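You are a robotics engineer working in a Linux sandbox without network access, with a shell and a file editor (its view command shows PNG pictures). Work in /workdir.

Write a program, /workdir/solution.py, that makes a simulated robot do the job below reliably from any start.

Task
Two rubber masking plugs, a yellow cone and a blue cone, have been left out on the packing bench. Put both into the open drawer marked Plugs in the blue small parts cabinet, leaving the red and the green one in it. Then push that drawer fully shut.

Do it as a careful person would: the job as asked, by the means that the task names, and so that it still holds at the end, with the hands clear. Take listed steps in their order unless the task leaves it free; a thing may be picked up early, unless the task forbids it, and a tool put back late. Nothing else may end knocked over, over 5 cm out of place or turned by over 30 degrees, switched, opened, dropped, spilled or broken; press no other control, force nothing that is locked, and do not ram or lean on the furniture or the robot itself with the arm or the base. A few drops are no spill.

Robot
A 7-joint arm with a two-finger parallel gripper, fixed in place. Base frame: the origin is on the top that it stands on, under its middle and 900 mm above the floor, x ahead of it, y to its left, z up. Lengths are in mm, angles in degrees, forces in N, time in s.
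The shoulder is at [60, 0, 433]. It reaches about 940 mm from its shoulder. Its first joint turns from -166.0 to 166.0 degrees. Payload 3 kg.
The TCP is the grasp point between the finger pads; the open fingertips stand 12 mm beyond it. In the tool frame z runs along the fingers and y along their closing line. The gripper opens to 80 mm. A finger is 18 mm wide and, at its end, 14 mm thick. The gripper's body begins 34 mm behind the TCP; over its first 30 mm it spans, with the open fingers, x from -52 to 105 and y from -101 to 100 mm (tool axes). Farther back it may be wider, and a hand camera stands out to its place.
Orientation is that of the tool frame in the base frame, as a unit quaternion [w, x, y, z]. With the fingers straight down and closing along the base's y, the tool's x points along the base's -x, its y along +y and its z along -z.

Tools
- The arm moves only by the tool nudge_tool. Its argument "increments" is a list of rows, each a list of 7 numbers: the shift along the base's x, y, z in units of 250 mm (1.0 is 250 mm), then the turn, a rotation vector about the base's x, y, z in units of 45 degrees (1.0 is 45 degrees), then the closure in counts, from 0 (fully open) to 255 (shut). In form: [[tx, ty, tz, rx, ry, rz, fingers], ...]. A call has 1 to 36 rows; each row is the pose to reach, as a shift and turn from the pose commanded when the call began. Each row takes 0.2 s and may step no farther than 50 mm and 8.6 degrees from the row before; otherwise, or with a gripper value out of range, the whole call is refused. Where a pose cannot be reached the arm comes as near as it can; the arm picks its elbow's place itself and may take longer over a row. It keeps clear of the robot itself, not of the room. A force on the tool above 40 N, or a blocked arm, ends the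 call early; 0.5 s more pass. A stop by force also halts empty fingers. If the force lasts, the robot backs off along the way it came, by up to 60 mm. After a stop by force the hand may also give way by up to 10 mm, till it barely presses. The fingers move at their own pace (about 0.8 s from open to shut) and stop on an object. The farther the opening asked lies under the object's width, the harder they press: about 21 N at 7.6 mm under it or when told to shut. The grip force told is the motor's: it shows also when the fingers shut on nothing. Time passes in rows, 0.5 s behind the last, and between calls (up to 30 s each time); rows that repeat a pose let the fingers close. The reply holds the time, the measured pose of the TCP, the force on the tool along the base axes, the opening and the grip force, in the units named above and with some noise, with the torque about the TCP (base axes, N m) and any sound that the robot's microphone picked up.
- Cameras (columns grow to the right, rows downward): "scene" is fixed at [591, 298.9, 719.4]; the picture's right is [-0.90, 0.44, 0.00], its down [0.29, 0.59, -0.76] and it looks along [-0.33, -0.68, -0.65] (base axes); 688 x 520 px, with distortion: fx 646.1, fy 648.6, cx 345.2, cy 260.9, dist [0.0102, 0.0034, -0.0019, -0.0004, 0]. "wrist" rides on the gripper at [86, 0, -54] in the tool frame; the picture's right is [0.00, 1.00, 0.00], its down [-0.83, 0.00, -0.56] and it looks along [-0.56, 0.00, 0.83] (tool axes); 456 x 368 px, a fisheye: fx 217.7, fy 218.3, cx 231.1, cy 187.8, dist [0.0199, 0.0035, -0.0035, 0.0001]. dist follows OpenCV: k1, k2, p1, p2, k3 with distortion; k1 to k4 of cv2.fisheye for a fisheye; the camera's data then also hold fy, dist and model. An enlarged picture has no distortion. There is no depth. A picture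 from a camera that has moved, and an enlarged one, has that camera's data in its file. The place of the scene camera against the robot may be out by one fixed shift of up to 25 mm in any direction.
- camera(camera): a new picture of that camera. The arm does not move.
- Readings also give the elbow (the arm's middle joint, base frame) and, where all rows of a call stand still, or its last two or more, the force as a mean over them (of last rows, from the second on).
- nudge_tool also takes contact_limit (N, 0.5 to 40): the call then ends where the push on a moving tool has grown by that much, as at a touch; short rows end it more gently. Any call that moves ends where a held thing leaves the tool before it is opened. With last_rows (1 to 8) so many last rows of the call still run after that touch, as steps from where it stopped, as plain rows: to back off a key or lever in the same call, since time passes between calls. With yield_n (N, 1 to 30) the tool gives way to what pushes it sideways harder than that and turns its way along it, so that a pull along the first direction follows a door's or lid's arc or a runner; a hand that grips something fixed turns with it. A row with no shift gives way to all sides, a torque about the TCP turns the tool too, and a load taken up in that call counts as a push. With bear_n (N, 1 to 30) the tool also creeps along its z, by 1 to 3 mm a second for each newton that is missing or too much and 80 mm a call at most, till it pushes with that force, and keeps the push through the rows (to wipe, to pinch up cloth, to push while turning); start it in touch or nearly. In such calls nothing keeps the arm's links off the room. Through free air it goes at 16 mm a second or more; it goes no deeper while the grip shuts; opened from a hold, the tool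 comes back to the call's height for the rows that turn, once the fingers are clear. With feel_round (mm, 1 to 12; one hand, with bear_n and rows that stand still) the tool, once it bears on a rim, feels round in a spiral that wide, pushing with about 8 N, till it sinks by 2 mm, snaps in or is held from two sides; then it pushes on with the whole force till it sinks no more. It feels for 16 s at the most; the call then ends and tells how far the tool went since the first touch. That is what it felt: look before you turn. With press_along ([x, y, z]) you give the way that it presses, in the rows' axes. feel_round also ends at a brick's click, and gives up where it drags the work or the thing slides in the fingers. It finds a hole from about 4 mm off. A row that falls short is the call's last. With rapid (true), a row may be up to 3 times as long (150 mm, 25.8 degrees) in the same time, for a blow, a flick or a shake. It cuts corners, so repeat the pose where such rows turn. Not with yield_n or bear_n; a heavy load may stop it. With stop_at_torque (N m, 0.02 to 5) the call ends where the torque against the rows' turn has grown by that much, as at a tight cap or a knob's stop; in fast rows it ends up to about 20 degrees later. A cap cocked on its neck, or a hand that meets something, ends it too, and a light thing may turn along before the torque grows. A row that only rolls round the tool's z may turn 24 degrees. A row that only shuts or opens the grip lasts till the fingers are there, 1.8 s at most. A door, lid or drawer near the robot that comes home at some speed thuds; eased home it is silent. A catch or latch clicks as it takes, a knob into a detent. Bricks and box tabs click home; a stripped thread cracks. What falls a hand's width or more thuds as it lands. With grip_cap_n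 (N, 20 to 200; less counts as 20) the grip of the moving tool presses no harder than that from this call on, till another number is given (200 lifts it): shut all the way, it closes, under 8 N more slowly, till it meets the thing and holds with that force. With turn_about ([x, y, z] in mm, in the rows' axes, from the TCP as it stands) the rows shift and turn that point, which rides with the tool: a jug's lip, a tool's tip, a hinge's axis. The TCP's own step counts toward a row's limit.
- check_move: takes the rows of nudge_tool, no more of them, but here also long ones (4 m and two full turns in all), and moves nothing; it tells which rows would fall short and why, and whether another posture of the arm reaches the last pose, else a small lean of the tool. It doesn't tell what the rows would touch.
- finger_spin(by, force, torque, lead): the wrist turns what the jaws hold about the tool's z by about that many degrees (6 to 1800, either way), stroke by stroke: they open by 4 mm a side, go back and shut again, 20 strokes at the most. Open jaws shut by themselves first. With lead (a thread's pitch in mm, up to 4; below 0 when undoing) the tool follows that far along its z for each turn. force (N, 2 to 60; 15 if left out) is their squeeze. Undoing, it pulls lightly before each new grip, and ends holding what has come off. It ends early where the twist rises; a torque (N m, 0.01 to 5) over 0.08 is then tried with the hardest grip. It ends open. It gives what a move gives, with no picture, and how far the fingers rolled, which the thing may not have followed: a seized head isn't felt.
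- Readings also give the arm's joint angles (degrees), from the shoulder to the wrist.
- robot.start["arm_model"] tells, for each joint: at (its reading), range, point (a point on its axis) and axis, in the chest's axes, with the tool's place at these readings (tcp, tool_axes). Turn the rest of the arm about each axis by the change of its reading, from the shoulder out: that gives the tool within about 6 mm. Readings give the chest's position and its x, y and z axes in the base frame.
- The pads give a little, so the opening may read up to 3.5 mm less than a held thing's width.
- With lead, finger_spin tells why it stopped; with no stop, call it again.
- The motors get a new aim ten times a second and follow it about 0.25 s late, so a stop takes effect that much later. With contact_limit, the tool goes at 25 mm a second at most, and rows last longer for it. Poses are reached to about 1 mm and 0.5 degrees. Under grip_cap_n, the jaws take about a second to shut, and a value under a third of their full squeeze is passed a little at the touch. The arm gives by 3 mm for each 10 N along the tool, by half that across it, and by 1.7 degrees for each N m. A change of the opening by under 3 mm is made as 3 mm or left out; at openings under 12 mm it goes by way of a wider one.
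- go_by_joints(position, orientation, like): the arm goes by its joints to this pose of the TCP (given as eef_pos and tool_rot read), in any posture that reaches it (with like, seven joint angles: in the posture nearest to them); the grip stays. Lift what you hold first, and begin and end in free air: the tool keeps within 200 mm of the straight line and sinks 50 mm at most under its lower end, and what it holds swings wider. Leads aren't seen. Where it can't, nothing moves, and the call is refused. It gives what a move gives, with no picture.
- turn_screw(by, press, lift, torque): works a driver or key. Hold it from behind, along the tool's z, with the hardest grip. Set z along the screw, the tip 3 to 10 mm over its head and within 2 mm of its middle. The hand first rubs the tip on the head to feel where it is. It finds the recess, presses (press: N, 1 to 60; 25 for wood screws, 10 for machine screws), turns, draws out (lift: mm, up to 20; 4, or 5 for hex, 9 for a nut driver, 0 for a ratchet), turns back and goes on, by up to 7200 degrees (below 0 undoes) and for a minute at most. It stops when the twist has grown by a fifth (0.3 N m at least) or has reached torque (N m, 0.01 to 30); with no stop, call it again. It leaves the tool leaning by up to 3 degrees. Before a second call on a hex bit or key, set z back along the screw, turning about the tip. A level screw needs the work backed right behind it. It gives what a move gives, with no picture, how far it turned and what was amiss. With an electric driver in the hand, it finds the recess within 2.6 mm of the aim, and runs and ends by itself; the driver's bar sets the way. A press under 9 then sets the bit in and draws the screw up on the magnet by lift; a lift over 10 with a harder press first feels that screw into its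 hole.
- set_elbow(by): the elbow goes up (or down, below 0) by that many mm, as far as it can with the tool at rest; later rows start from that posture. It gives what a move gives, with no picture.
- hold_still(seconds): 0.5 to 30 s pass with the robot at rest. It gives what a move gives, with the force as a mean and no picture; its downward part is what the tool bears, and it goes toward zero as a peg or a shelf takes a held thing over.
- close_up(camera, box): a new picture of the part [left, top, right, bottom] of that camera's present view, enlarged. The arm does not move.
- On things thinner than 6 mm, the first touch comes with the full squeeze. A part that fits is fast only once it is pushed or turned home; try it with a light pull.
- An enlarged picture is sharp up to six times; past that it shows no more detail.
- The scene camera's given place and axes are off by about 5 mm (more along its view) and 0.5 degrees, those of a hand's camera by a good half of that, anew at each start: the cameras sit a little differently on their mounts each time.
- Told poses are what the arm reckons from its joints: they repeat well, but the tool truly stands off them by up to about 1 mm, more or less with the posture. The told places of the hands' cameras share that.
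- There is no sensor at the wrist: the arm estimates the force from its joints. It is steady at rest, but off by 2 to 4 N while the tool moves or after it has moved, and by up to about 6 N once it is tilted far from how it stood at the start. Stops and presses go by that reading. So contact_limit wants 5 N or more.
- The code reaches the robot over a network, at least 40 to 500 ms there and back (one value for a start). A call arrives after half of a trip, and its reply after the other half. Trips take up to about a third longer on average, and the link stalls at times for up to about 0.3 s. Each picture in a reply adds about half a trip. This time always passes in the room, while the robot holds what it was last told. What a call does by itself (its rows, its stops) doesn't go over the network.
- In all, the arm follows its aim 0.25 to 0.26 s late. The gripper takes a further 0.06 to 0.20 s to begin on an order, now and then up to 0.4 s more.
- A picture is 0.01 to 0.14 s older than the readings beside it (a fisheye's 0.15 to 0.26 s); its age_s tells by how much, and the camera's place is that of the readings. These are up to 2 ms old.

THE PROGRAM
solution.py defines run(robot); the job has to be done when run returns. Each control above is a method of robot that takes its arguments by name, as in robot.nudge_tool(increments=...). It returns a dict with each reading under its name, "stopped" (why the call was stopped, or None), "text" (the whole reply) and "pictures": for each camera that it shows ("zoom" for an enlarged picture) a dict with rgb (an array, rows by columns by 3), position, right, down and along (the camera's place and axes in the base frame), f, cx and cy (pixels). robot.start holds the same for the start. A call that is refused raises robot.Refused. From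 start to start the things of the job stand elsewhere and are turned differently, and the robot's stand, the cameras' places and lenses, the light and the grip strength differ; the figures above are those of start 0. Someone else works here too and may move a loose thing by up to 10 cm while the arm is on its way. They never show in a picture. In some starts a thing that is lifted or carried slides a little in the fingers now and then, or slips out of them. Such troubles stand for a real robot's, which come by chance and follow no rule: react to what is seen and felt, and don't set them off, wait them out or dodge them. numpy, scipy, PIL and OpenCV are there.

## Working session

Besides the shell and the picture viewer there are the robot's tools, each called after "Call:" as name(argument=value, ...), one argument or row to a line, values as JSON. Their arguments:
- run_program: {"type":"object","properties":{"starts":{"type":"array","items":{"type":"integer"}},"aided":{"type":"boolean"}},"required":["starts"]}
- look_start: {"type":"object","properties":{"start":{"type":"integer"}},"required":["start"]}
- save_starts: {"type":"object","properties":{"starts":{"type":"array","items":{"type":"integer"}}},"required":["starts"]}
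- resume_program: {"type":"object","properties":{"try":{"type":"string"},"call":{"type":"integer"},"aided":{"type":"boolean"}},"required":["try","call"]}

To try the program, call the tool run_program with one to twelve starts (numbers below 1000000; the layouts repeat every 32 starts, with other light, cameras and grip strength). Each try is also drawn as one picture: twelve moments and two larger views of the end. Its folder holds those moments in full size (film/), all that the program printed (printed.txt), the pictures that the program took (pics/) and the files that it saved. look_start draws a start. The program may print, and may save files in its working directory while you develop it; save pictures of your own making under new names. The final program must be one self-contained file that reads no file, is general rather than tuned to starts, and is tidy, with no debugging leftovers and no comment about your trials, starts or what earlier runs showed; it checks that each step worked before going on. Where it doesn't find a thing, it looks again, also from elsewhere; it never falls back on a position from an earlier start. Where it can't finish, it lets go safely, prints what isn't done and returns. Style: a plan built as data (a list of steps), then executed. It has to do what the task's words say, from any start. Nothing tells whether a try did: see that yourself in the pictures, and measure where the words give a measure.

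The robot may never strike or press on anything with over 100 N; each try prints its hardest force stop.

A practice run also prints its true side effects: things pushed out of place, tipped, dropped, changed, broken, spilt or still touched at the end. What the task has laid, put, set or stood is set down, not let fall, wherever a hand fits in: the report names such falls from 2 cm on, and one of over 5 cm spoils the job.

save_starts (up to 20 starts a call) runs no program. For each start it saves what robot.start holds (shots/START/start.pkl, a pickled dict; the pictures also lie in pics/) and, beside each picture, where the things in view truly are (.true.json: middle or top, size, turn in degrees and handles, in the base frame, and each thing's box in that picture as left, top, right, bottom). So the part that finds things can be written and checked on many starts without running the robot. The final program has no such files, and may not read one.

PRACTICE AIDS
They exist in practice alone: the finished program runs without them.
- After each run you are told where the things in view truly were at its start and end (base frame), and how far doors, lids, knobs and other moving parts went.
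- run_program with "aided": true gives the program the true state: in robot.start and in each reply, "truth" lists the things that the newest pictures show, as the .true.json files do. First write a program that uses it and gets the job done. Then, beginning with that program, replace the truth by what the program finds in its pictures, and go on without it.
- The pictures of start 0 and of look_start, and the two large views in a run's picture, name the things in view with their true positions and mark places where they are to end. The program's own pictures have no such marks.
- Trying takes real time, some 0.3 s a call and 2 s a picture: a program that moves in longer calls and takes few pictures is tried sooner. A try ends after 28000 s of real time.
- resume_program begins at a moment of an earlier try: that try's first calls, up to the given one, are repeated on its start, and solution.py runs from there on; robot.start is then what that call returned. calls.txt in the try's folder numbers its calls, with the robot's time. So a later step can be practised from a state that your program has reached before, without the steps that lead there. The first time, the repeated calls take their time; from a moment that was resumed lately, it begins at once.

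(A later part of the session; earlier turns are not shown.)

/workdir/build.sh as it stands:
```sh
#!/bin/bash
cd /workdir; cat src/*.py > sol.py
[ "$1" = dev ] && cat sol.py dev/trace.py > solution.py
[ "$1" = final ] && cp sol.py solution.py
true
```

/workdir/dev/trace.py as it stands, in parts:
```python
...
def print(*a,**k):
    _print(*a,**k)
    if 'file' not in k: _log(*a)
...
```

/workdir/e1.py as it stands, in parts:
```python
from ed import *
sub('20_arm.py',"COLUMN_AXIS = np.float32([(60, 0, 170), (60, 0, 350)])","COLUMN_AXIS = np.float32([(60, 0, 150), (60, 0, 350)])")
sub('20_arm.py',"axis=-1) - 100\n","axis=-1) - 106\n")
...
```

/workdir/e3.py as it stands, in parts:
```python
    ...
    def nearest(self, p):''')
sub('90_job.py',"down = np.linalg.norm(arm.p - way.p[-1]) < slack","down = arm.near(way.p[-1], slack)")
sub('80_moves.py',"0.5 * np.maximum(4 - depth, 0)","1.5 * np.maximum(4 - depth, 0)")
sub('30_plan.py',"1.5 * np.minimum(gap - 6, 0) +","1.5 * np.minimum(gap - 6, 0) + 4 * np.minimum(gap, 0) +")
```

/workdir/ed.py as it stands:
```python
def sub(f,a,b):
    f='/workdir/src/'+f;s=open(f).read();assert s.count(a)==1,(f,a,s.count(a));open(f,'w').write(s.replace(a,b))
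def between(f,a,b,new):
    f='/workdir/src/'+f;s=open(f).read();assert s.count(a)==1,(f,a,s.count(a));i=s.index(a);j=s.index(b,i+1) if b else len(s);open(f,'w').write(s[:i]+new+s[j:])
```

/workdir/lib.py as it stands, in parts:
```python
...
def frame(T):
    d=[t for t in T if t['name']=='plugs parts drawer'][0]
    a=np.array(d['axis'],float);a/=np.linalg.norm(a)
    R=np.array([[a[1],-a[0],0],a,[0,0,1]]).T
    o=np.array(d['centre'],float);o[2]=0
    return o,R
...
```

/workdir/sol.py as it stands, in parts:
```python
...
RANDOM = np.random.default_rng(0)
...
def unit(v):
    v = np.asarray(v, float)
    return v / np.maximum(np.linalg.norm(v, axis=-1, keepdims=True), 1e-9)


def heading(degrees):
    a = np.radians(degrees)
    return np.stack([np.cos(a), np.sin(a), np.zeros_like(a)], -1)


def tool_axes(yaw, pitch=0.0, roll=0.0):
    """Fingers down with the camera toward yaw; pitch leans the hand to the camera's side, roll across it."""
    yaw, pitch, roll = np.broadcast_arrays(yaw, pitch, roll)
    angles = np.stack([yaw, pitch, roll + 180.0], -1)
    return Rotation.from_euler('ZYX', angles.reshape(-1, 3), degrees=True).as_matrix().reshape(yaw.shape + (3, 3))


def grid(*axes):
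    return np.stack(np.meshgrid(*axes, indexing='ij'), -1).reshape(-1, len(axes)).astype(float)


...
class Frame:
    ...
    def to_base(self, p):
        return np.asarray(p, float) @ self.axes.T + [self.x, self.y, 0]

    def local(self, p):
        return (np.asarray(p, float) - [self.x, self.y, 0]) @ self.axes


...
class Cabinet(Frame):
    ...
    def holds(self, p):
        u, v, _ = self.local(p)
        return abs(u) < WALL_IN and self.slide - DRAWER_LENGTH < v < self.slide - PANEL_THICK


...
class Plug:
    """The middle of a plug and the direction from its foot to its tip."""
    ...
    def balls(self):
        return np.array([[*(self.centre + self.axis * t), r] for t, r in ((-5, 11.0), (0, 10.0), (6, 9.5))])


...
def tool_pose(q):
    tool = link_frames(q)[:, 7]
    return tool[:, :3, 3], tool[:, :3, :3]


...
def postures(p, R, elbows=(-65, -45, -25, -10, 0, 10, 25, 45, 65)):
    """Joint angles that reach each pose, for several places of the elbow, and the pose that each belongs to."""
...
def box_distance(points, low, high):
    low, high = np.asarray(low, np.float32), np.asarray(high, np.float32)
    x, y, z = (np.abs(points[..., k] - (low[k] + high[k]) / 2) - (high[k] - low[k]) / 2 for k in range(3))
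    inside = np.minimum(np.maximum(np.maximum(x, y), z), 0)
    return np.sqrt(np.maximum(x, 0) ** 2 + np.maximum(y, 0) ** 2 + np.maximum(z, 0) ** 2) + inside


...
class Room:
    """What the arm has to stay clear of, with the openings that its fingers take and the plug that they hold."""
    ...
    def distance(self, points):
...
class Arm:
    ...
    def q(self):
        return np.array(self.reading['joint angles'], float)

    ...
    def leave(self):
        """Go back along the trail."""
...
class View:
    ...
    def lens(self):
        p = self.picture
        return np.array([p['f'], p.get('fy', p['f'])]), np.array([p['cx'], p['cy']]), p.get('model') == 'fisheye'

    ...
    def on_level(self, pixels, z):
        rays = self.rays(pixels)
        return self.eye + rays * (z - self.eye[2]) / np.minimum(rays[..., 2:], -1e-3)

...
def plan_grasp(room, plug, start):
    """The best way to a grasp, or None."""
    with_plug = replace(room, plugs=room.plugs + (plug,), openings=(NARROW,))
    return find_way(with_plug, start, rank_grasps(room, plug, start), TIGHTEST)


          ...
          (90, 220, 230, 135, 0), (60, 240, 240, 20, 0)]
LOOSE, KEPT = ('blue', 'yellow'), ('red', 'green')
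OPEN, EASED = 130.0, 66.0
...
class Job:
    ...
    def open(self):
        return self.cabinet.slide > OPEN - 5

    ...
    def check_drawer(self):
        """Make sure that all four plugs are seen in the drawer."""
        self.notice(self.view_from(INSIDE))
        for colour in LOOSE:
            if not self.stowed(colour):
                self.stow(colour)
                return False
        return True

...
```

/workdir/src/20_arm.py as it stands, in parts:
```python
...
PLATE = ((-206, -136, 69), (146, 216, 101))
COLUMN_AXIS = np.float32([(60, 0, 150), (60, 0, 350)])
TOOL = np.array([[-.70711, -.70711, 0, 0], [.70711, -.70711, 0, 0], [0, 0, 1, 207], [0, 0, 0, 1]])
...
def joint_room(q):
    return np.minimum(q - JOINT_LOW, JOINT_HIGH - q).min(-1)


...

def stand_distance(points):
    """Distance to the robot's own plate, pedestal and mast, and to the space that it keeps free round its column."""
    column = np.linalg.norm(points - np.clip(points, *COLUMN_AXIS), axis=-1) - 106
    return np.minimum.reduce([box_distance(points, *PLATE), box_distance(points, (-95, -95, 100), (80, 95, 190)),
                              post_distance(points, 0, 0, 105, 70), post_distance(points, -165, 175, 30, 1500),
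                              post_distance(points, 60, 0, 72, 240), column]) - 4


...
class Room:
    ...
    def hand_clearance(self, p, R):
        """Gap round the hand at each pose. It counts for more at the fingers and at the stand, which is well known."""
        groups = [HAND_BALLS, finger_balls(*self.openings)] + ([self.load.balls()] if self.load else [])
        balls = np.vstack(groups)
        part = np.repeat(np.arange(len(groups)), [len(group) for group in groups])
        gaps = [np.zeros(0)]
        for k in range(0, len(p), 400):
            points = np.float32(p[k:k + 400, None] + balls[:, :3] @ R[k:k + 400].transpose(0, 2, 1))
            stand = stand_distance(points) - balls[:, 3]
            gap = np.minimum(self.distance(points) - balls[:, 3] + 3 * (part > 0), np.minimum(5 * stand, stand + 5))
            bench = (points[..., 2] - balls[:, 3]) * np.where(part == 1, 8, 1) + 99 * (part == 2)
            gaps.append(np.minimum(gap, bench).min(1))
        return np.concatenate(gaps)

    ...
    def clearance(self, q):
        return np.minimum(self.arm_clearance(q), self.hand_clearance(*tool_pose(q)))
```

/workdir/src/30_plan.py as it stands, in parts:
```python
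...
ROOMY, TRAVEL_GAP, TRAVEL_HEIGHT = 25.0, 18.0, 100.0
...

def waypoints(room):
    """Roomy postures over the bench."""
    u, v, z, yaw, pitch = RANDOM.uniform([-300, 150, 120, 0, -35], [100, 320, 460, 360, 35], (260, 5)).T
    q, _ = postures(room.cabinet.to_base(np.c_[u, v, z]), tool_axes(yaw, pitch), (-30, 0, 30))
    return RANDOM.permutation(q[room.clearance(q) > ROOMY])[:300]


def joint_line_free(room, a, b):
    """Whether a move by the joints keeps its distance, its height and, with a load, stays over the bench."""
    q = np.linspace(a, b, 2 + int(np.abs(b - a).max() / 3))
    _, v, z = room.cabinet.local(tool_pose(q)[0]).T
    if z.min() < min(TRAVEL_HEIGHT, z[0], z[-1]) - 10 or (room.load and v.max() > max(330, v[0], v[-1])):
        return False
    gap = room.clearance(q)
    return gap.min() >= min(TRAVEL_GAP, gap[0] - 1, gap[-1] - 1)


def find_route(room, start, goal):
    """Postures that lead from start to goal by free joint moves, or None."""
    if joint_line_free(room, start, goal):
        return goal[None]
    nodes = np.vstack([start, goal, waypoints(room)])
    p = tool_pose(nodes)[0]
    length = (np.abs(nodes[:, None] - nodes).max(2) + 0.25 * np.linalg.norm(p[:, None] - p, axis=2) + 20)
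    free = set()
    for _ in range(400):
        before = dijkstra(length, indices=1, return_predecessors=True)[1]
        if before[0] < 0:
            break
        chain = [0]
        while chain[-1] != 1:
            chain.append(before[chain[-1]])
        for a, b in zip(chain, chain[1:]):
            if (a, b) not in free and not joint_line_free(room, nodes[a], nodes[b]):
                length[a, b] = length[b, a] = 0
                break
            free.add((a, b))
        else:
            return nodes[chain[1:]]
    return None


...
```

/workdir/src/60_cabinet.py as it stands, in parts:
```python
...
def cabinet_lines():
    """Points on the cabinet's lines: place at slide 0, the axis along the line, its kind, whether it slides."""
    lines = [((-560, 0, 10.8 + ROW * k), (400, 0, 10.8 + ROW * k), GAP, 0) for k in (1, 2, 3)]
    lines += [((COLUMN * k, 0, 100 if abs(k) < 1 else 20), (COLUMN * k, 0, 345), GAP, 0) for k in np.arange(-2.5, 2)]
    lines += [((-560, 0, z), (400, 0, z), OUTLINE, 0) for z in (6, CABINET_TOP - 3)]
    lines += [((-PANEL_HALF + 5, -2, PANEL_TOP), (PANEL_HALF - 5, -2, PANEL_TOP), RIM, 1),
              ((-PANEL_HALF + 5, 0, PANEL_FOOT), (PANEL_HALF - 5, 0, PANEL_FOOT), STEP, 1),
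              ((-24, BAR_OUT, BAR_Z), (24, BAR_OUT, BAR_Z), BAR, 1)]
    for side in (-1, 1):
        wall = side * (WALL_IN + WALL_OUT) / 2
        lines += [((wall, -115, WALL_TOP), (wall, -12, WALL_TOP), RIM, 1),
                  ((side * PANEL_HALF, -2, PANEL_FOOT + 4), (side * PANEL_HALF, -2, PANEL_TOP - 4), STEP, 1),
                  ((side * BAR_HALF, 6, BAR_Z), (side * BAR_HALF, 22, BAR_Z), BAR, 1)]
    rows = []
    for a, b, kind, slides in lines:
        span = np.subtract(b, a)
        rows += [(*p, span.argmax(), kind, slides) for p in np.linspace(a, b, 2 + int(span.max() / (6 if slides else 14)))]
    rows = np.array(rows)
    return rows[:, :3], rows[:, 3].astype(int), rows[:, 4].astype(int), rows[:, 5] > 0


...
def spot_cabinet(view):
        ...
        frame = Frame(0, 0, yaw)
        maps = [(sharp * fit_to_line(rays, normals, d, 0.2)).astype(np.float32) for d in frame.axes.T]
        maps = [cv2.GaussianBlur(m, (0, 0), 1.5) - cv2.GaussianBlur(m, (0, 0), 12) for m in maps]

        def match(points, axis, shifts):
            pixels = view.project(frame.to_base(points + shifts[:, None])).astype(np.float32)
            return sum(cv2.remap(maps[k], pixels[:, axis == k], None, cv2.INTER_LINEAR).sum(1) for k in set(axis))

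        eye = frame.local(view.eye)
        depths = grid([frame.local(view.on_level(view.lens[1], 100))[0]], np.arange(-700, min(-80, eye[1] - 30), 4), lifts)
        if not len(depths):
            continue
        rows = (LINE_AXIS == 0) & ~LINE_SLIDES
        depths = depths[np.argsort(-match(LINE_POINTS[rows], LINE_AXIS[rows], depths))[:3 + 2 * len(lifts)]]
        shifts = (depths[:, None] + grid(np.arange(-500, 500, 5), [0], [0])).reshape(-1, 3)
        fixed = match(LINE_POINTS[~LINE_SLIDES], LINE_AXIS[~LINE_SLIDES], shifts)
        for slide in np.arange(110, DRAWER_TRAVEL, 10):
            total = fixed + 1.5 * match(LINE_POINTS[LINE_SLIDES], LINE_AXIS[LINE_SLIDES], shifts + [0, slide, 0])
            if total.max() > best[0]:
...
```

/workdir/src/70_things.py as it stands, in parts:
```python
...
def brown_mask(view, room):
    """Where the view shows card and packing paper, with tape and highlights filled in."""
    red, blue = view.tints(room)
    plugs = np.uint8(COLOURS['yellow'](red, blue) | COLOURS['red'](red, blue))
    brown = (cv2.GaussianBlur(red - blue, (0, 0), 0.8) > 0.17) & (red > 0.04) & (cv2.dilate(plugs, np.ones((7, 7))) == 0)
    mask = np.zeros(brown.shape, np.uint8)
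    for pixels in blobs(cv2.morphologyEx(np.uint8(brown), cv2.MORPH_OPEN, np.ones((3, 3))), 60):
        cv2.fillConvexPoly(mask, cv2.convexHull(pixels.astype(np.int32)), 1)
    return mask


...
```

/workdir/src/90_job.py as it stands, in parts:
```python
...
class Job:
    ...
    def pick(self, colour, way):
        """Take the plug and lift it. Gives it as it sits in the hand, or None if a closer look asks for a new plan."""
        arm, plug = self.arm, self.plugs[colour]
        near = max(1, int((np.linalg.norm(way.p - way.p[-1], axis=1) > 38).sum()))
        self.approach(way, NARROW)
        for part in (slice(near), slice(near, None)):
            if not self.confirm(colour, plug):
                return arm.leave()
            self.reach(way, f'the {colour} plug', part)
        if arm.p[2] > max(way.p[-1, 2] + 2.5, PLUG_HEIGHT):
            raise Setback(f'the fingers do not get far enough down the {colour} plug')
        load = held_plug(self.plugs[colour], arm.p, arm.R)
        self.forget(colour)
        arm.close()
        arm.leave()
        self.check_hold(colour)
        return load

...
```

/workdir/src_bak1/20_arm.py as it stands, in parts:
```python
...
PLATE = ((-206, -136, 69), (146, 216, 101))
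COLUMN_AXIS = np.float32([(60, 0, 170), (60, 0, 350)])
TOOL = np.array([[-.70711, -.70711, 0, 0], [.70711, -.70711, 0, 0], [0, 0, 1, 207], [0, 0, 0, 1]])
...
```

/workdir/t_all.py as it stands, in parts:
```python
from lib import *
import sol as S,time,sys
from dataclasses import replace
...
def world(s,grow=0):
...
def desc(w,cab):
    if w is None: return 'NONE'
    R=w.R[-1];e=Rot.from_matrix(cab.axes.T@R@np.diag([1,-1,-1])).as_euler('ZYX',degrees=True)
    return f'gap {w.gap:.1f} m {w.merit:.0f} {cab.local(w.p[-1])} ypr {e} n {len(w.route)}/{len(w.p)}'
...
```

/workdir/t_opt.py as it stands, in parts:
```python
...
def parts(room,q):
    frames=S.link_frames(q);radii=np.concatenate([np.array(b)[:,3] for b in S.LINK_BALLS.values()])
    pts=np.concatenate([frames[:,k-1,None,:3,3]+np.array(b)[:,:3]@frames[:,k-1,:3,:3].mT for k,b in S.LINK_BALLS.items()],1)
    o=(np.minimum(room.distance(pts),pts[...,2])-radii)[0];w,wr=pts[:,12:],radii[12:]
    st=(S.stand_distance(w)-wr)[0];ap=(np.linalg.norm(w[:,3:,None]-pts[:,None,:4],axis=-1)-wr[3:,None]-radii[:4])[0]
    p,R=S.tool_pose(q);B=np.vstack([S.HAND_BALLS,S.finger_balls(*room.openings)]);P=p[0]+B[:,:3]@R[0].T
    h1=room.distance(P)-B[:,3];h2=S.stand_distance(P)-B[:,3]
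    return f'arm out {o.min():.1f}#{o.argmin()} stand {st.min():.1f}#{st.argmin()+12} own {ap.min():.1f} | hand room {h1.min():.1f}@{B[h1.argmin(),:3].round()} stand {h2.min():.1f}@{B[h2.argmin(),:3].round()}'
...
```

```bash
cd /workdir && sed 's/import sol as S/import sol_old as S/' t_all.py > t_all_old.py && python t_all_old.py 19 19 27 | grep -A1 " y " & cd /workdir; python t_all.py 19 19 | grep -A1 " y "; wait; grep -E "plan_grasp" runs/01[4567]_start19/log.txt runs/014_start27/log.txt | cut -c1-170; cat > t_parts.py <<'E'
from t_opt import *
for s in map(int,sys.argv[1:]):
    cab,cl,pl=world(s)
    q0=S.postures(cab.to_base([[0,210,230]]),S.tool_axes([cab.yaw+180.]),(0,))[0][0]
    room=S.Room(cab,cl,(),(36.,))
    w=S.plan_grasp(room,pl[0],q0);print(desc(w,cab));print(parts(room,w.q[-1][None]),w.q[-1],pl[0].centre,cl[-1])
    p,R=S.tool_pose(w.q[-1]);B=S.HAND_BALLS;P=p[0]+B[:,:3]@R[0].T
    print('col97',(np.linalg.norm(P-np.clip(P,[60,0,170],[60,0,350]),axis=-1)-97-B[:,3]).min(),'plate',(S.box_distance(P,*S.PLATE)-B[:,3]).min())
E
python t_parts.py 19 27
```

```text
19 y gap 0.7 m -29 [-266.  208.   32.] ypr [173. -64. -27.] n 2/11 4s 
    relay gap 7.1 m -1 [-80. 188.  36.] ypr [-90. -44.  -0.] n 1/6 | stow 4.0 [17. 95. 42.] 2/12 4s
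--
19 y gap 0.4 m -30 [-266.  208.   31.] ypr [173. -64. -27.] n 2/11 3s 
    relay gap 6.5 m -2 [-80. 189.  35.] ypr [-90. -44.  -0.] n 1/6 | stow 4.0 [17. 95. 42.] 2/12 4s
19 y gap 6.0 m -15 [-266.  208.   32.] ypr [170. -60. -24.] n 2/9 3s 
    relay gap 7.6 m 3 [-162.  170.   36.] ypr [-180.  -40.   -0.] n 1/6 | stow 4.0 [17. 95. 42.] 2/12 4s
--
19 y gap 5.0 m -15 [-264.  208.   28.] ypr [171. -58. -25.] n 2/9 3s 
    relay gap 6.1 m 1 [-159.  170.   33.] ypr [-180.  -38.   -0.] n 1/7 | stow 4.0 [17. 95. 42.] 2/12 4s
--
27 y gap 6.0 m -9 [-313.   91.   24.] ypr [169. -39.  26.] n 2/11 13s 
    relay gap 16.0 m 12 [-119.  212.   24.] ypr [-120.  -39.    0.] n 1/7 | stow 4.0 [ 17. 101.  42.] 1/10 14s
runs/014_start19/log.txt:plan_grasp gap 11.2 m 10 [-69.2 196.7  21. ] ypr [135.  -0.  -0.] s 130 n 1/7 q [ 86.  25. -27. 157.  91.  11. -31.] 1s
runs/014_start19/log.txt:plan_grasp gap 2.5 m -16 [-271.1  211.8   24.7] ypr [157. -52. -18.] s 130 n 2/12 q [ 47.  24. -16. 158.  15.  50.  -6.] 5s
runs/014_start19/log.txt:plan_grasp gap 3.7 m -14 [-269.2  210.5   26.3] ypr [158. -53. -18.] s 66 n 1/12 q [  7.  21.  16. 162.  -0.  45.   8.] 5s
runs/014_start19/log.txt:plan_grasp gap 5.1 m -15 [-266.8  209.2   28.2] ypr [161. -53. -19.] s 130 n 1/10 q [ 78.  28. -39. 162.  44.  49. -31.] 4s
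runs/014_start19/log.txt:plan_grasp gap 4.4 m -14 [-268.5  209.8   26.7] ypr [157. -53. -17.] s 130 n 1/10 q [ 84.  32. -43. 161.  47.  53. -29.] 4s
runs/014_start19/log.txt:plan_grasp gap 3.8 m -14 [-268.9  210.3   23.8] ypr [159. -52. -18.] s 66 n 1/11 q [ 91.  40. -48. 155.  48.  66. -28.] 4s
runs/014_start19/log.txt:plan_grasp gap 2.3 m -17 [-269.2  210.7   22.2] ypr [161. -51. -21.] s 130 n 1/13 q [ 84.  28. -44. 160.  45.  57. -29.] 4s
runs/014_start19/log.txt:plan_grasp gap 2.7 m -16 [-268.6  210.2   23.3] ypr [161. -51. -21.] s 66 n 2/11 q [ 95.  44. -50. 155.  52.  68. -32.] 4s
runs/014_start19/log.txt:plan_grasp gap 3.8 m -15 [-267.8  210.    25.8] ypr [160. -52. -19.] s 130 n 2/10 q [102.  51. -54. 155.  53.  74. -35.] 4s
runs/014_start19/log.txt:plan_grasp gap 4.0 m -16 [-267.3  209.7   26.3] ypr [161. -52. -20.] s 66 n 1/10 q [ 53.  28. -20. 156.  21.  54. -16.] 4s
runs/014_start19/log.txt:plan_grasp gap 4.7 m -13 [-267.7  209.3   26.2] ypr [158. -53. -17.] s 130 n 1/11 q [ 94.  36. -51. 160.  47.  61. -29.] 4s
runs/014_start19/log.txt:plan_grasp gap 5.0 m -13 [-267.8  209.3   27.6] ypr [157. -53. -16.] s 66 n 1/11 q [ 83.  30. -43. 159.  44.  58. -22.] 4s
runs/014_start19/log.txt:plan_grasp gap 2.8 m -15 [-268.9  210.7   22.4] ypr [160. -51. -20.] s 130 n 2/12 q [109.  56. -59. 155.  64.  81. -46.] 4s
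runs/014_start19/log.txt:plan_grasp gap 4.1 m -15 [-267.6  209.4   26.3] ypr [161. -52. -19.] s 66 n 1/10 q [ 68.  28. -32. 159.  35.  52. -27.] 5s
runs/014_start19/log.txt:plan_grasp gap 3.4 m -16 [-267.6  210.3   24.9] ypr [161. -52. -20.] s 130 n 2/11 q [114.  60. -60. 158.  69.  81. -46.] 4s
runs/014_start19/log.txt:plan_grasp gap 3.5 m -16 [-267.3  210.1   25.2] ypr [161. -52. -20.] s 66 n 1/11 q [ 76.  30. -38. 158.  42.  57. -20.] 4s
runs/014_start19/log.txt:plan_grasp gap 3.0 m -16 [-269.   210.4   24. ] ypr [160. -52. -20.] s 130 n 1/11 q [ 65.  25. -29. 162.  31.  47. -17.] 4s
runs/014_start19/log.txt:plan_grasp gap 3.6 m -16 [-269.5  210.4   26.7] ypr [159. -53. -18.] s 66 n 2/10 q [ 89.  40. -47. 155.  44.  65. -25.] 4s
runs/014_start19/log.txt:plan_grasp gap 3.5 m -16 [-269.3  210.4   26. ] ypr [159. -52. -18.] s 130 n 1/11 q [ 79.  28. -40. 161.  39.  53. -23.] 4s
runs/014_start19/log.txt:plan_grasp gap 3.7 m -15 [-268.1  209.8   25.3] ypr [160. -52. -19.] s 66 n 1/11 q [ 66.  31. -29. 154.  28.  61. -15.] 4s
runs/014_start19/log.txt:plan_grasp gap 4.7 m -15 [-267.4  209.4   28.4] ypr [160. -53. -18.] s 130 n 2/11 q [ 99.  45. -53. 156.  54.  69. -39.] 4s
runs/014_start19/log.txt:plan_grasp gap 3.3 m -15 [-268.2  210.3   24.3] ypr [161. -52. -20.] s 66 n 1/11 q [ 58.  26. -24. 158.  28.  52. -21.] 4s
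runs/014_start19/log.txt:plan_grasp gap 3.7 m -16 [-267.8  209.8   25.9] ypr [161. -52. -20.] s 130 n 1/11 q [ 71.  24. -35. 162.  34.  52. -23.] 4s
runs/014_start19/log.txt:plan_grasp gap 4.4 m -16 [-267.5  209.4   27.8] ypr [160. -53. -19.] s 66 n 1/11 q [ 84.  40. -42. 151.  42.  68. -36.] 4s
runs/014_start19/log.txt:plan_grasp gap 4.8 m -15 [-265.8  208.7   27.9] ypr [161. -53. -19.] s 129 n 2/11 q [113.  63. -61. 153.  66.  89. -46.] 4s
runs/014_start19/log.txt:plan_grasp gap 3.3 m -16 [-267.2  209.9   24.2] ypr [161. -51. -20.] s 66 n 1/11 q [ 41.  20. -11. 163.  21.  42.  -7.] 4s
runs/014_start19/log.txt:plan_grasp gap 5.6 m -13 [-267.1  209.2   28. ] ypr [158. -53. -17.] s 130 n 1/10 q [ 72.  32. -34. 154.  34.  61. -16.] 4s
runs/017_start19/log.txt:plan_grasp gap 11.2 m 10 [-69.3 197.2  21. ] ypr [135.   0.   0.] s 130 n 1/7 q [ 86.  25. -27. 157.  91.  11. -31.] 1s
runs/017_start19/log.txt:plan_grasp gap 10.6 m 10 [-15.5 190.6  20.9] ypr [105.  15.  -0.] s 130 n 1/8 q [  49.   22.  -17.  150. -111.    3. -183.] 1s
runs/017_start19/log.txt:plan_grasp gap 3.9 m -18 [-267.   209.5   28.1] ypr [168. -57. -23.] s 130 n 2/10 q [ 73.  30. -35. 157.  35.  56. -32.] 4s
runs/017_start19/log.txt:plan_grasp gap 4.3 m -20 [-268.6  209.7   31.9] ypr [166. -59. -21.] s 66 n 2/11 q [ 84.  39. -43. 152.  41.  70. -40.] 4s
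runs/017_start19/log.txt:plan_grasp gap 10.0 m 12 [-39.4 249.3  24.1] ypr [127. -15.   0.] s 130 n 1/7 q [ 62.  20. -10. 155.  52.  21.   8.] 0s
runs/017_start19/log.txt:plan_grasp gap 10.6 m 12 [-38.5 246.1  20.9] ypr [128. -15.   0.] s 130 n 1/7 q [ 62.  21. -10. 154.  52.  21.   8.] 0s
runs/014_start27/log.txt:plan_grasp gap 10.6 m 7 [-181.8   90.8   20.9] ypr [53. 15.  0.] s 130 n 2/8 q [ 16.  64. -59. 161. 101.  43.  35.] 1s
runs/014_start27/log.txt:plan_grasp gap 10.2 m 7 [-182.8   91.4   20.5] ypr [53. 30.  0.] s 129 n 2/8 q [ -88.   16.    2.  161.  -89.   30. -187.] 3s
runs/014_start27/log.txt:plan_grasp gap 10.6 m 12 [-99.9 210.9  20.9] ypr [82. 15. -0.] s 129 n 1/7 q [ -65.   19.   -7.  158. -100.   12. -190.] 1s
runs/014_start27/log.txt:plan_grasp gap 6.1 m -2 [-314.7   92.4   26.6] ypr [-65.  -7. -28.] s 129 n 2/10 q [-133.   23.   38.  166.  -92.   51.  -73.] 5s
gap -0.0 m -32 [-263.8  207.6   29.1] ypr [172.4 -63.  -25.8] n 1/12
arm out 3.2#22 stand 94.4#19 own 219.5 | hand room 0.3@[-13.  75. -39.] stand 0.1@[ 96. -11. -54.] [  4.5  48.3   8.4 149.5  -2.   48.4  -5. ] [144.  57.  13.] Block(x=178.0, y=206.0, yaw=-145.0, length=77, width=112, top=45)
col97 17.507580710129858 plate 8.462937696431368
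gap 6.0 m -2 [-313.3   90.5   27.2] ypr [-64.8 -10.7 -27.3] n 2/19
arm out 15.6#19 stand 24.3#18 own 131.5 | hand room 12.8@[108.  11. -72.] stand 5.8@[-49.  12. -80.] [-122.7   36.     8.2  157.9 -128.4   40.7  -51.9] [ -61. -199.   13.] Block(x=np.float64(494.7856236403074), y=np.float64(-509.2358043845019), yaw=np.float64(-45.0), length=240, width=180, top=100)
col97 63.92198580918571 plate 9.760214789539845
```

```bash
cd /workdir && cat > e4.py <<'E'
from ed import *
sub('20_arm.py',"(60, 0, 150), (60, 0, 350)","(60, 0, 170), (60, 0, 350)")
sub('20_arm.py',"axis=-1) - 106\n","axis=-1) - 100 - berth\n")
sub('20_arm.py',"def stand_distance(points):","def stand_distance(points, berth=0):")
sub('20_arm.py',"            stand = stand_distance(points) - balls[:, 3]\n","            stand = stand_distance(points, berth) - balls[:, 3]\n")
sub('20_arm.py',"        gaps = [np.zeros(0)]\n","        berth = 9 * (np.abs(balls[:, 1]) > 80)  # The robot keeps the ends of its hand farther from its column.\n        gaps = [np.zeros(0)]\n")
between('30_plan.py','def waypoints','def joint_line_free','''def waypoints(room, ends):
    """Roomy postures over the bench, and some close to the ends of the route."""
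    u, v, z, yaw, pitch = RANDOM.uniform([-300, 150, 120, 0, -35], [100, 300, 460, 360, 35], (260, 5)).T
    spread, _ = postures(room.cabinet.to_base(np.c_[u, v, z]), tool_axes(yaw, pitch), (-30, 0, 30))
    close = np.repeat(ends, 200, 0) + RANDOM.normal(size=(400, 7)) * [15, 10, 15, 8, 20, 12, 30]
    close = close[(joint_room(close) > 0) & (tool_pose(close)[0][:, 2] > TRAVEL_HEIGHT)]
    return np.vstack([RANDOM.permutation(q[room.clearance(q) > ROOMY])[:most] for q, most in ((spread, 280), (close, 80))])


''')
sub('30_plan.py',"nodes = np.vstack([start, goal, waypoints(room)])","nodes = np.vstack([start, goal, waypoints(room, [start, goal])])")
sub('30_plan.py',"""    length = (np.abs(nodes[:, None] - nodes).max(2) + 0.25 * np.linalg.norm(p[:, None] - p, axis=2) + 20)
""","""    length = np.abs(nodes[:, None] - nodes).max(2) + 0.25 * np.linalg.norm(p[:, None] - p, axis=2) + 20
    if room.load:
        length += 0.25 * (p[:, None, 2] + p[:, 2])
""")
sub('30_plan.py','''"""Postures that lead from start to goal by free joint moves, or None."""''','''"""Postures that lead from start to goal by free joint moves, or None. A load is carried low."""''')
E
python e4.py && ./build.sh dev && (python t_all.py 3 3 3 3 3 3 > o1.txt & python t_all.py 19 19 19 27 27 0 6 > o2.txt; wait) ; cat > fmt.sh <<'E'
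sed -E 's/ +/ /g; s/\[ /[/g' | awk '{printf "%s%s", $0, (/shut/?"\n":" ## ")}' | sed -E 's/ypr //g; s/gap //g; s/\. /,/g; s/\.\]/]/g' | cut -c1-330
E
cat o1.txt o2.txt | bash fmt.sh
```

```text
3 b 9.1 m 7 [-116,194,19] [135,-12,8] n 1/8 4s | stow 4.9 [-11,98,43] 1/10 4s ## 3 y -2.1 m -47 [-304,116,33] [90,-17,17] n 2/35 6s | stow 7.1 [16,98,56] 2/10 7s ##  shut 6.5 m 9 [-0,186,49] [-60,-52,0] n 1/5 48 0s
3 b 9.0 m 7 [-116,194,19] [134,-12,9] n 1/8 3s | stow 5.5 [-11,98,43] 1/10 3s ## 3 y -3.0 m -50 [-305,118,32] [88,-18,17] n 2/31 10s | stow 7.0 [17,98,55] 2/10 10s ##  shut 6.5 m 9 [-0,186,49] [-60,-52,0] n 1/5 48 0s
3 b 9.0 m 7 [-116,194,19] [134,-13,9] n 1/8 3s | stow 5.5 [-11,98,44] 1/10 3s ## 3 y -1.9 m -45 [-304,116,33] [90,-17,17] n 2/31 7s | stow 7.1 [17,98,57] 2/10 7s ##  shut 6.5 m 9 [-0,186,49] [-60,-52,0] n 1/5 48 1s
3 b 9.0 m 7 [-116,194,19] [134,-13,9] n 1/8 4s | stow 5.4 [-11,98,43] 1/10 4s ## 3 y -1.9 m -45 [-305,117,33] [89,-17,17] n 2/31 8s | stow 7.1 [16,98,56] 2/10 8s ##  shut 6.5 m 9 [-0,186,49] [-60,-52,0] n 1/5 48 1s
3 b 8.8 m 7 [-116,194,20] [133,-12,10] n 1/8 4s | stow 5.9 [-11,98,44] 1/10 4s ## 3 y -1.9 m -45 [-304,117,33] [89,-17,17] n 2/28 9s | stow 7.1 [16,98,56] 2/10 9s ##  shut 6.5 m 9 [-0,186,49] [-60,-52,0] n 1/5 48 1s
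3 b 9.0 m 7 [-116,194,19] [134,-12,9] n 1/8 4s | stow 5.4 [-11,98,43] 1/10 4s ## 3 y -2.8 m -54 [-304,114,32] [91,-18,16] n 2/34 12s | stow 7.1 [17,98,57] 2/10 12s ##  shut 6.5 m 9 [-0,186,49] [-60,-52,0] n 1/5 48 1s
19 b 11.2 m 10 [-68,197,21] [90,0,0] n 1/7 0s | stow 4.0 [-11,98,42] 1/10 0s ## 19 y 5.6 m -16 [-266,208,32] [170,-60,-24] n 2/10 4s  ##  relay 6.8 m 2 [-162,170,35] [180,-40,0] n 1/6 | stow 4.0 [17,95,42] 2/12 4s ##  shut 6.5 m 9 [-0,186,49] [-60,-52,0] n 1/5 48 0s
19 b 11.2 m 10 [-68,197,21] [90,0,0] n 1/7 0s | stow 4.0 [-11,98,42] 1/10 0s ## 19 y 4.9 m -15 [-265,208,29] [171,-58,-24] n 2/9 4s  ##  relay 6.0 m 1 [-159,170,33] [180,-38,0] n 1/7 | stow 4.0 [17,95,42] 1/13 4s ##  shut 6.5 m 9 [-0,186,49] [-60,-52,0] n 1/5 48 0s
19 b 11.2 m 10 [-68,197,21] [90,0,0] n 1/7 0s | stow 4.0 [-11,98,42] 1/10 0s ## 19 y 4.1 m -18 [-267,209,30] [169,-60,-23] n 2/11 4s  ##  relay 8.6 m -0 [-80,188,33] [-90,-40,0] n 2/6 | stow 4.0 [17,95,42] 1/13 4s ##  shut 6.5 m 9 [-0,186,49] [-60,-52,0] n 1/5 48 0s
27 b 10.6 m 9 [-182,90,21] [52,15,0] n 3/8 1s | stow 6.3 [-11,98,44] 2/10 1s ## 27 y 5.8 m -3 [-313,90,27] [-64,-10,-27] n 3/17 4s | stow 4.5 [16,101,49] 2/9 4s ##  shut 6.9 m 9 [-0,187,48] [-60,-57,0] n 1/6 49 0s
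27 b 10.6 m 9 [-182,90,21] [52,15,0] n 2/8 1s | stow 6.3 [-11,98,44] 2/10 1s ## 27 y 6.0 m -3 [-313,90,26] [-65,-11,-25] n 2/20 4s | stow 4.5 [17,101,48] 2/9 4s ##  shut 6.9 m 9 [-0,187,48] [-60,-57,0] n 1/6 49 0s
0 b 11.2 m 12 [-148,120,21] [127,-0,0] n 1/7 0s | stow 4.0 [-11,98,42] 2/10 1s ## 0 y 9.1 m 5 [-352,200,19] [-163,-46,-8] n 2/8 3s  ##  relay 14.6 m 13 [-198,210,19] [-165,-46,0] n 1/7 | stow 4.0 [16,95,42] 1/13 4s ##  shut 6.5 m 9 [-0,186,49] [-60,-52,0] n 1/5 48 0s
6 b 11.2 m 12 [-163,139,21] [127,0,-0] n 1/7 0s | stow 4.0 [-11,98,42] 2/10 1s ## 6 y 7.6 m -0 [-382,131,21] [160,-47,19] n 2/10 4s  ##  relay 15.2 m 13 [-198,211,22] [-165,-47,0] n 1/7 | stow 4.0 [16,95,42] 2/12 5s ##  shut 6.5 m 9 [-0,186,49] [-60,-52,0] n 1/5 48 1s
```

```bash
cd /workdir && cat > t_moved.py <<'E'
from t_all import *
import pickle
mode=sys.argv[1];rng=np.random.default_rng(int(sys.argv[2]));out=[]
for s in map(int,sys.argv[3:]):
    cab,cl,pl=world(s)
    q0=S.postures(cab.to_base([[0,210,230]]),S.tool_axes([cab.yaw+180.]),(0,))[0][0]
    for k in (0,1,0,1,0,1):
        room=S.Room(cab,cl,(pl[0],) if k else ())
        while True:
            if mode=='move':
                c=pl[k].centre+S.heading(rng.uniform(0,360))*rng.uniform(50,70);ax=S.UP
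            else:
                a=pl[k].centre+(cab.to_base([0,160,13])-pl[k].centre)*rng.uniform(0,1)
                c=a+S.heading(rng.uniform(0,360))*rng.choice([0,20,28,35,35,72,80,128,166,220]);ax=S.UP
                if rng.random()<.6: c[2]=9.5;ax=S.unit(S.heading(rng.uniform(0,360))-0.115*S.UP)
            plug=S.Plug(c,ax);b=plug.balls();l=cab.local(c)
            if (room.distance(b[:,:3])-b[:,3]).min()>0 and not cab.holds(c) and np.hypot(*c[:2])>118: break
        w=S.plan_grasp(room,plug,q0);g=w.gap if w else -9;g2=None
        if g<5:
            w2=S.plan_grasp(replace(room,cabinet=replace(cab,slide=66)),plug,q0);g2=w2.gap if w2 else -9
        best=max(g,g2 if g2 is not None else -9)
        out.append((s,k,c,ax,g,g2))
        if best<3: print(s,'yb'[k],'lying' if plug.lying else 'stand',l[:2],c[:2],'g %.1f eased %.1f'%(g,g2),'plate %.0f'%S.box_distance(c*[1,1,0]+85*S.UP,*S.PLATE),'box %.0f'%min(S.box_distance(bl.local(c),*bl.box) for bl in cl),flush=True)
print(len(out),'cases',sum(max(o[4],o[5] or -9)<-8 for o in out),'none',sum(o[5] is not None and o[5]>o[4]+4 for o in out),'eased')
pickle.dump(out,open(f'moved_{mode}_{sys.argv[2]}.pkl','wb'))
E
(python t_moved.py move 1 $(seq 0 15) > o1.txt & python t_moved.py move 2 $(seq 16 31) > o2.txt; wait); cat o1.txt o2.txt
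```

```text
0 y stand [-423.  194.] [ 90. -79.] g -9.0 eased -9.0 plate -16 box 402
0 y stand [-376.  254.] [137. -20.] g 0.3 eased 0.0 plate -9 box 346
3 y stand [-292.   60.] [214. 121.] g -9.0 eased -9.0 plate 68 box 216
3 y stand [-311.  183.] [ 90. 102.] g -9.0 eased -9.0 plate -16 box 144
3 y stand [-367.  145.] [128.  46.] g -9.0 eased -9.0 plate -16 box 211
96 cases 4 none 2 eased
19 y stand [-322.  189.] [124.   4.] g -9.0 eased -9.0 plate -16 box 145
19 y stand [-322.  185.] [126.   1.] g -9.0 eased -9.0 plate -16 box 147
27 y stand [-315.   26.] [-106. -245.] g -1.9 eased -1.2 plate 109 box 389
96 cases 2 none 0 eased
```

```bash
cd /workdir && (python t_moved.py drop 1 $(seq 0 15) > o1.txt & python t_moved.py drop 2 $(seq 16 31) > o2.txt; wait); cat o1.txt o2.txt
```

```text
2 y lying [-122.   30.] [ 291. -244.] g 0.1 eased -1.7 plate 180 box 213
3 y lying [-217.  147.] [127. 196.] g 0.7 eased 1.5 plate -16 box 104
3 y stand [-256.  127.] [147. 157.] g -9.0 eased -9.0 plate 1 box 139
4 b stand [-78.  40.] [ 142. -473.] g -3.4 eased -1.9 plate 337 box 228
6 b lying [-90.  20.] [ 423. -253.] g -9.0 eased -9.0 plate 301 box 252
9 y lying [-489.  135.] [ -82. -115.] g -0.0 eased -2.2 plate -16 box 483
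96 cases 2 none 4 eased
17 b lying [78. 36.] [ 286. -621.] g -9.0 eased -3.4 plate 505 box 168
96 cases 0 none 3 eased
```

```bash
cd /workdir && cat > e5.py <<'E'
from ed import *
sub('90_job.py',"LOOSE, KEPT = ('blue', 'yellow'), ('red', 'green')","LOOSE = ('blue', 'yellow')")
sub('90_job.py','"""Make sure that all four plugs are seen in the drawer."""','"""Make sure that both loose plugs are seen in the drawer."""')
E
python e5.py && ./build.sh dev && awk 'length>120{print FILENAME":"FNR": "length}' src/*.py; python - <<'E'
import ast,re,collections
src=open('/workdir/sol.py').read();t=ast.parse(src)
names=collections.Counter(re.findall(r'[A-Za-z_]\w*',src))
print([n for n,c in names.items() if c==1 and (n.isupper() or any(isinstance(x,(ast.FunctionDef,ast.ClassDef)) and x.name==n for x in ast.walk(t)))])
for f in ast.walk(t):
    if isinstance(f,ast.FunctionDef):
        st={n.id for n in ast.walk(f) if isinstance(n,ast.Name) and isinstance(n.ctx,ast.Store)}|{a.arg for a in f.args.args}
        ld={n.id for n in ast.walk(f) if isinstance(n,ast.Name) and isinstance(n.ctx,ast.Load)}
        u=st-ld-{'_','self'}
        if u: print(f.name,u)
E
python -c "import numpy,scipy;print(numpy.__version__,scipy.__version__)"
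```

```text
src/30_plan.py:56: 123
src/60_cabinet.py:24: 123
src/60_cabinet.py:68: 123
src/70_things.py:98: 121
['ZYX', 'INTER_LINEAR', 'CC_STAT_AREA']
2.3.5 1.16.1
```

```bash
cd /workdir && cat > e6.py <<'E'
from ed import *
sub('30_plan.py',"""    return np.vstack([RANDOM.permutation(q[room.clearance(q) > ROOMY])[:most] for q, most in ((spread, 280), (close, 80))])
""","""    spread, close = (RANDOM.permutation(q[room.clearance(q) > ROOMY]) for q in (spread, close))
    return np.vstack([spread[:280], close[:80]])
""")
sub('60_cabinet.py',"""        rows += [(*p, span.argmax(), kind, slides) for p in np.linspace(a, b, 2 + int(span.max() / (6 if slides else 14)))]
""","""        points = np.linspace(a, b, 2 + int(span.max() / (6 if slides else 14)))
        rows += [(*p, span.argmax(), kind, slides) for p in points]
""")
sub('60_cabinet.py',"""        eye = frame.local(view.eye)
        depths = grid([frame.local(view.on_level(view.lens[1], 100))[0]], np.arange(-700, min(-80, eye[1] - 30), 4), lifts)
""","""        eye, aim = frame.local([view.eye, view.on_level(view.lens[1], 100)])
        depths = grid([aim[0]], np.arange(-700, min(-80, eye[1] - 30), 4), lifts)
""")
sub('70_things.py',"""    brown = (cv2.GaussianBlur(red - blue, (0, 0), 0.8) > 0.17) & (red > 0.04) & (cv2.dilate(plugs, np.ones((7, 7))) == 0)
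""","""    brown = (cv2.GaussianBlur(red - blue, (0, 0), 0.8) > 0.17) & (red > 0.04)
    brown &= cv2.dilate(plugs, np.ones((7, 7))) == 0
""")
sub('90_job.py',"""                return arm.leave()
""","""                arm.leave()
                return None
""")
E
python e6.py && ./build.sh dev && awk 'length>120{print FILENAME":"FNR": "length}' src/*.py; python -c "import sol"
```

```text
(no output)
```

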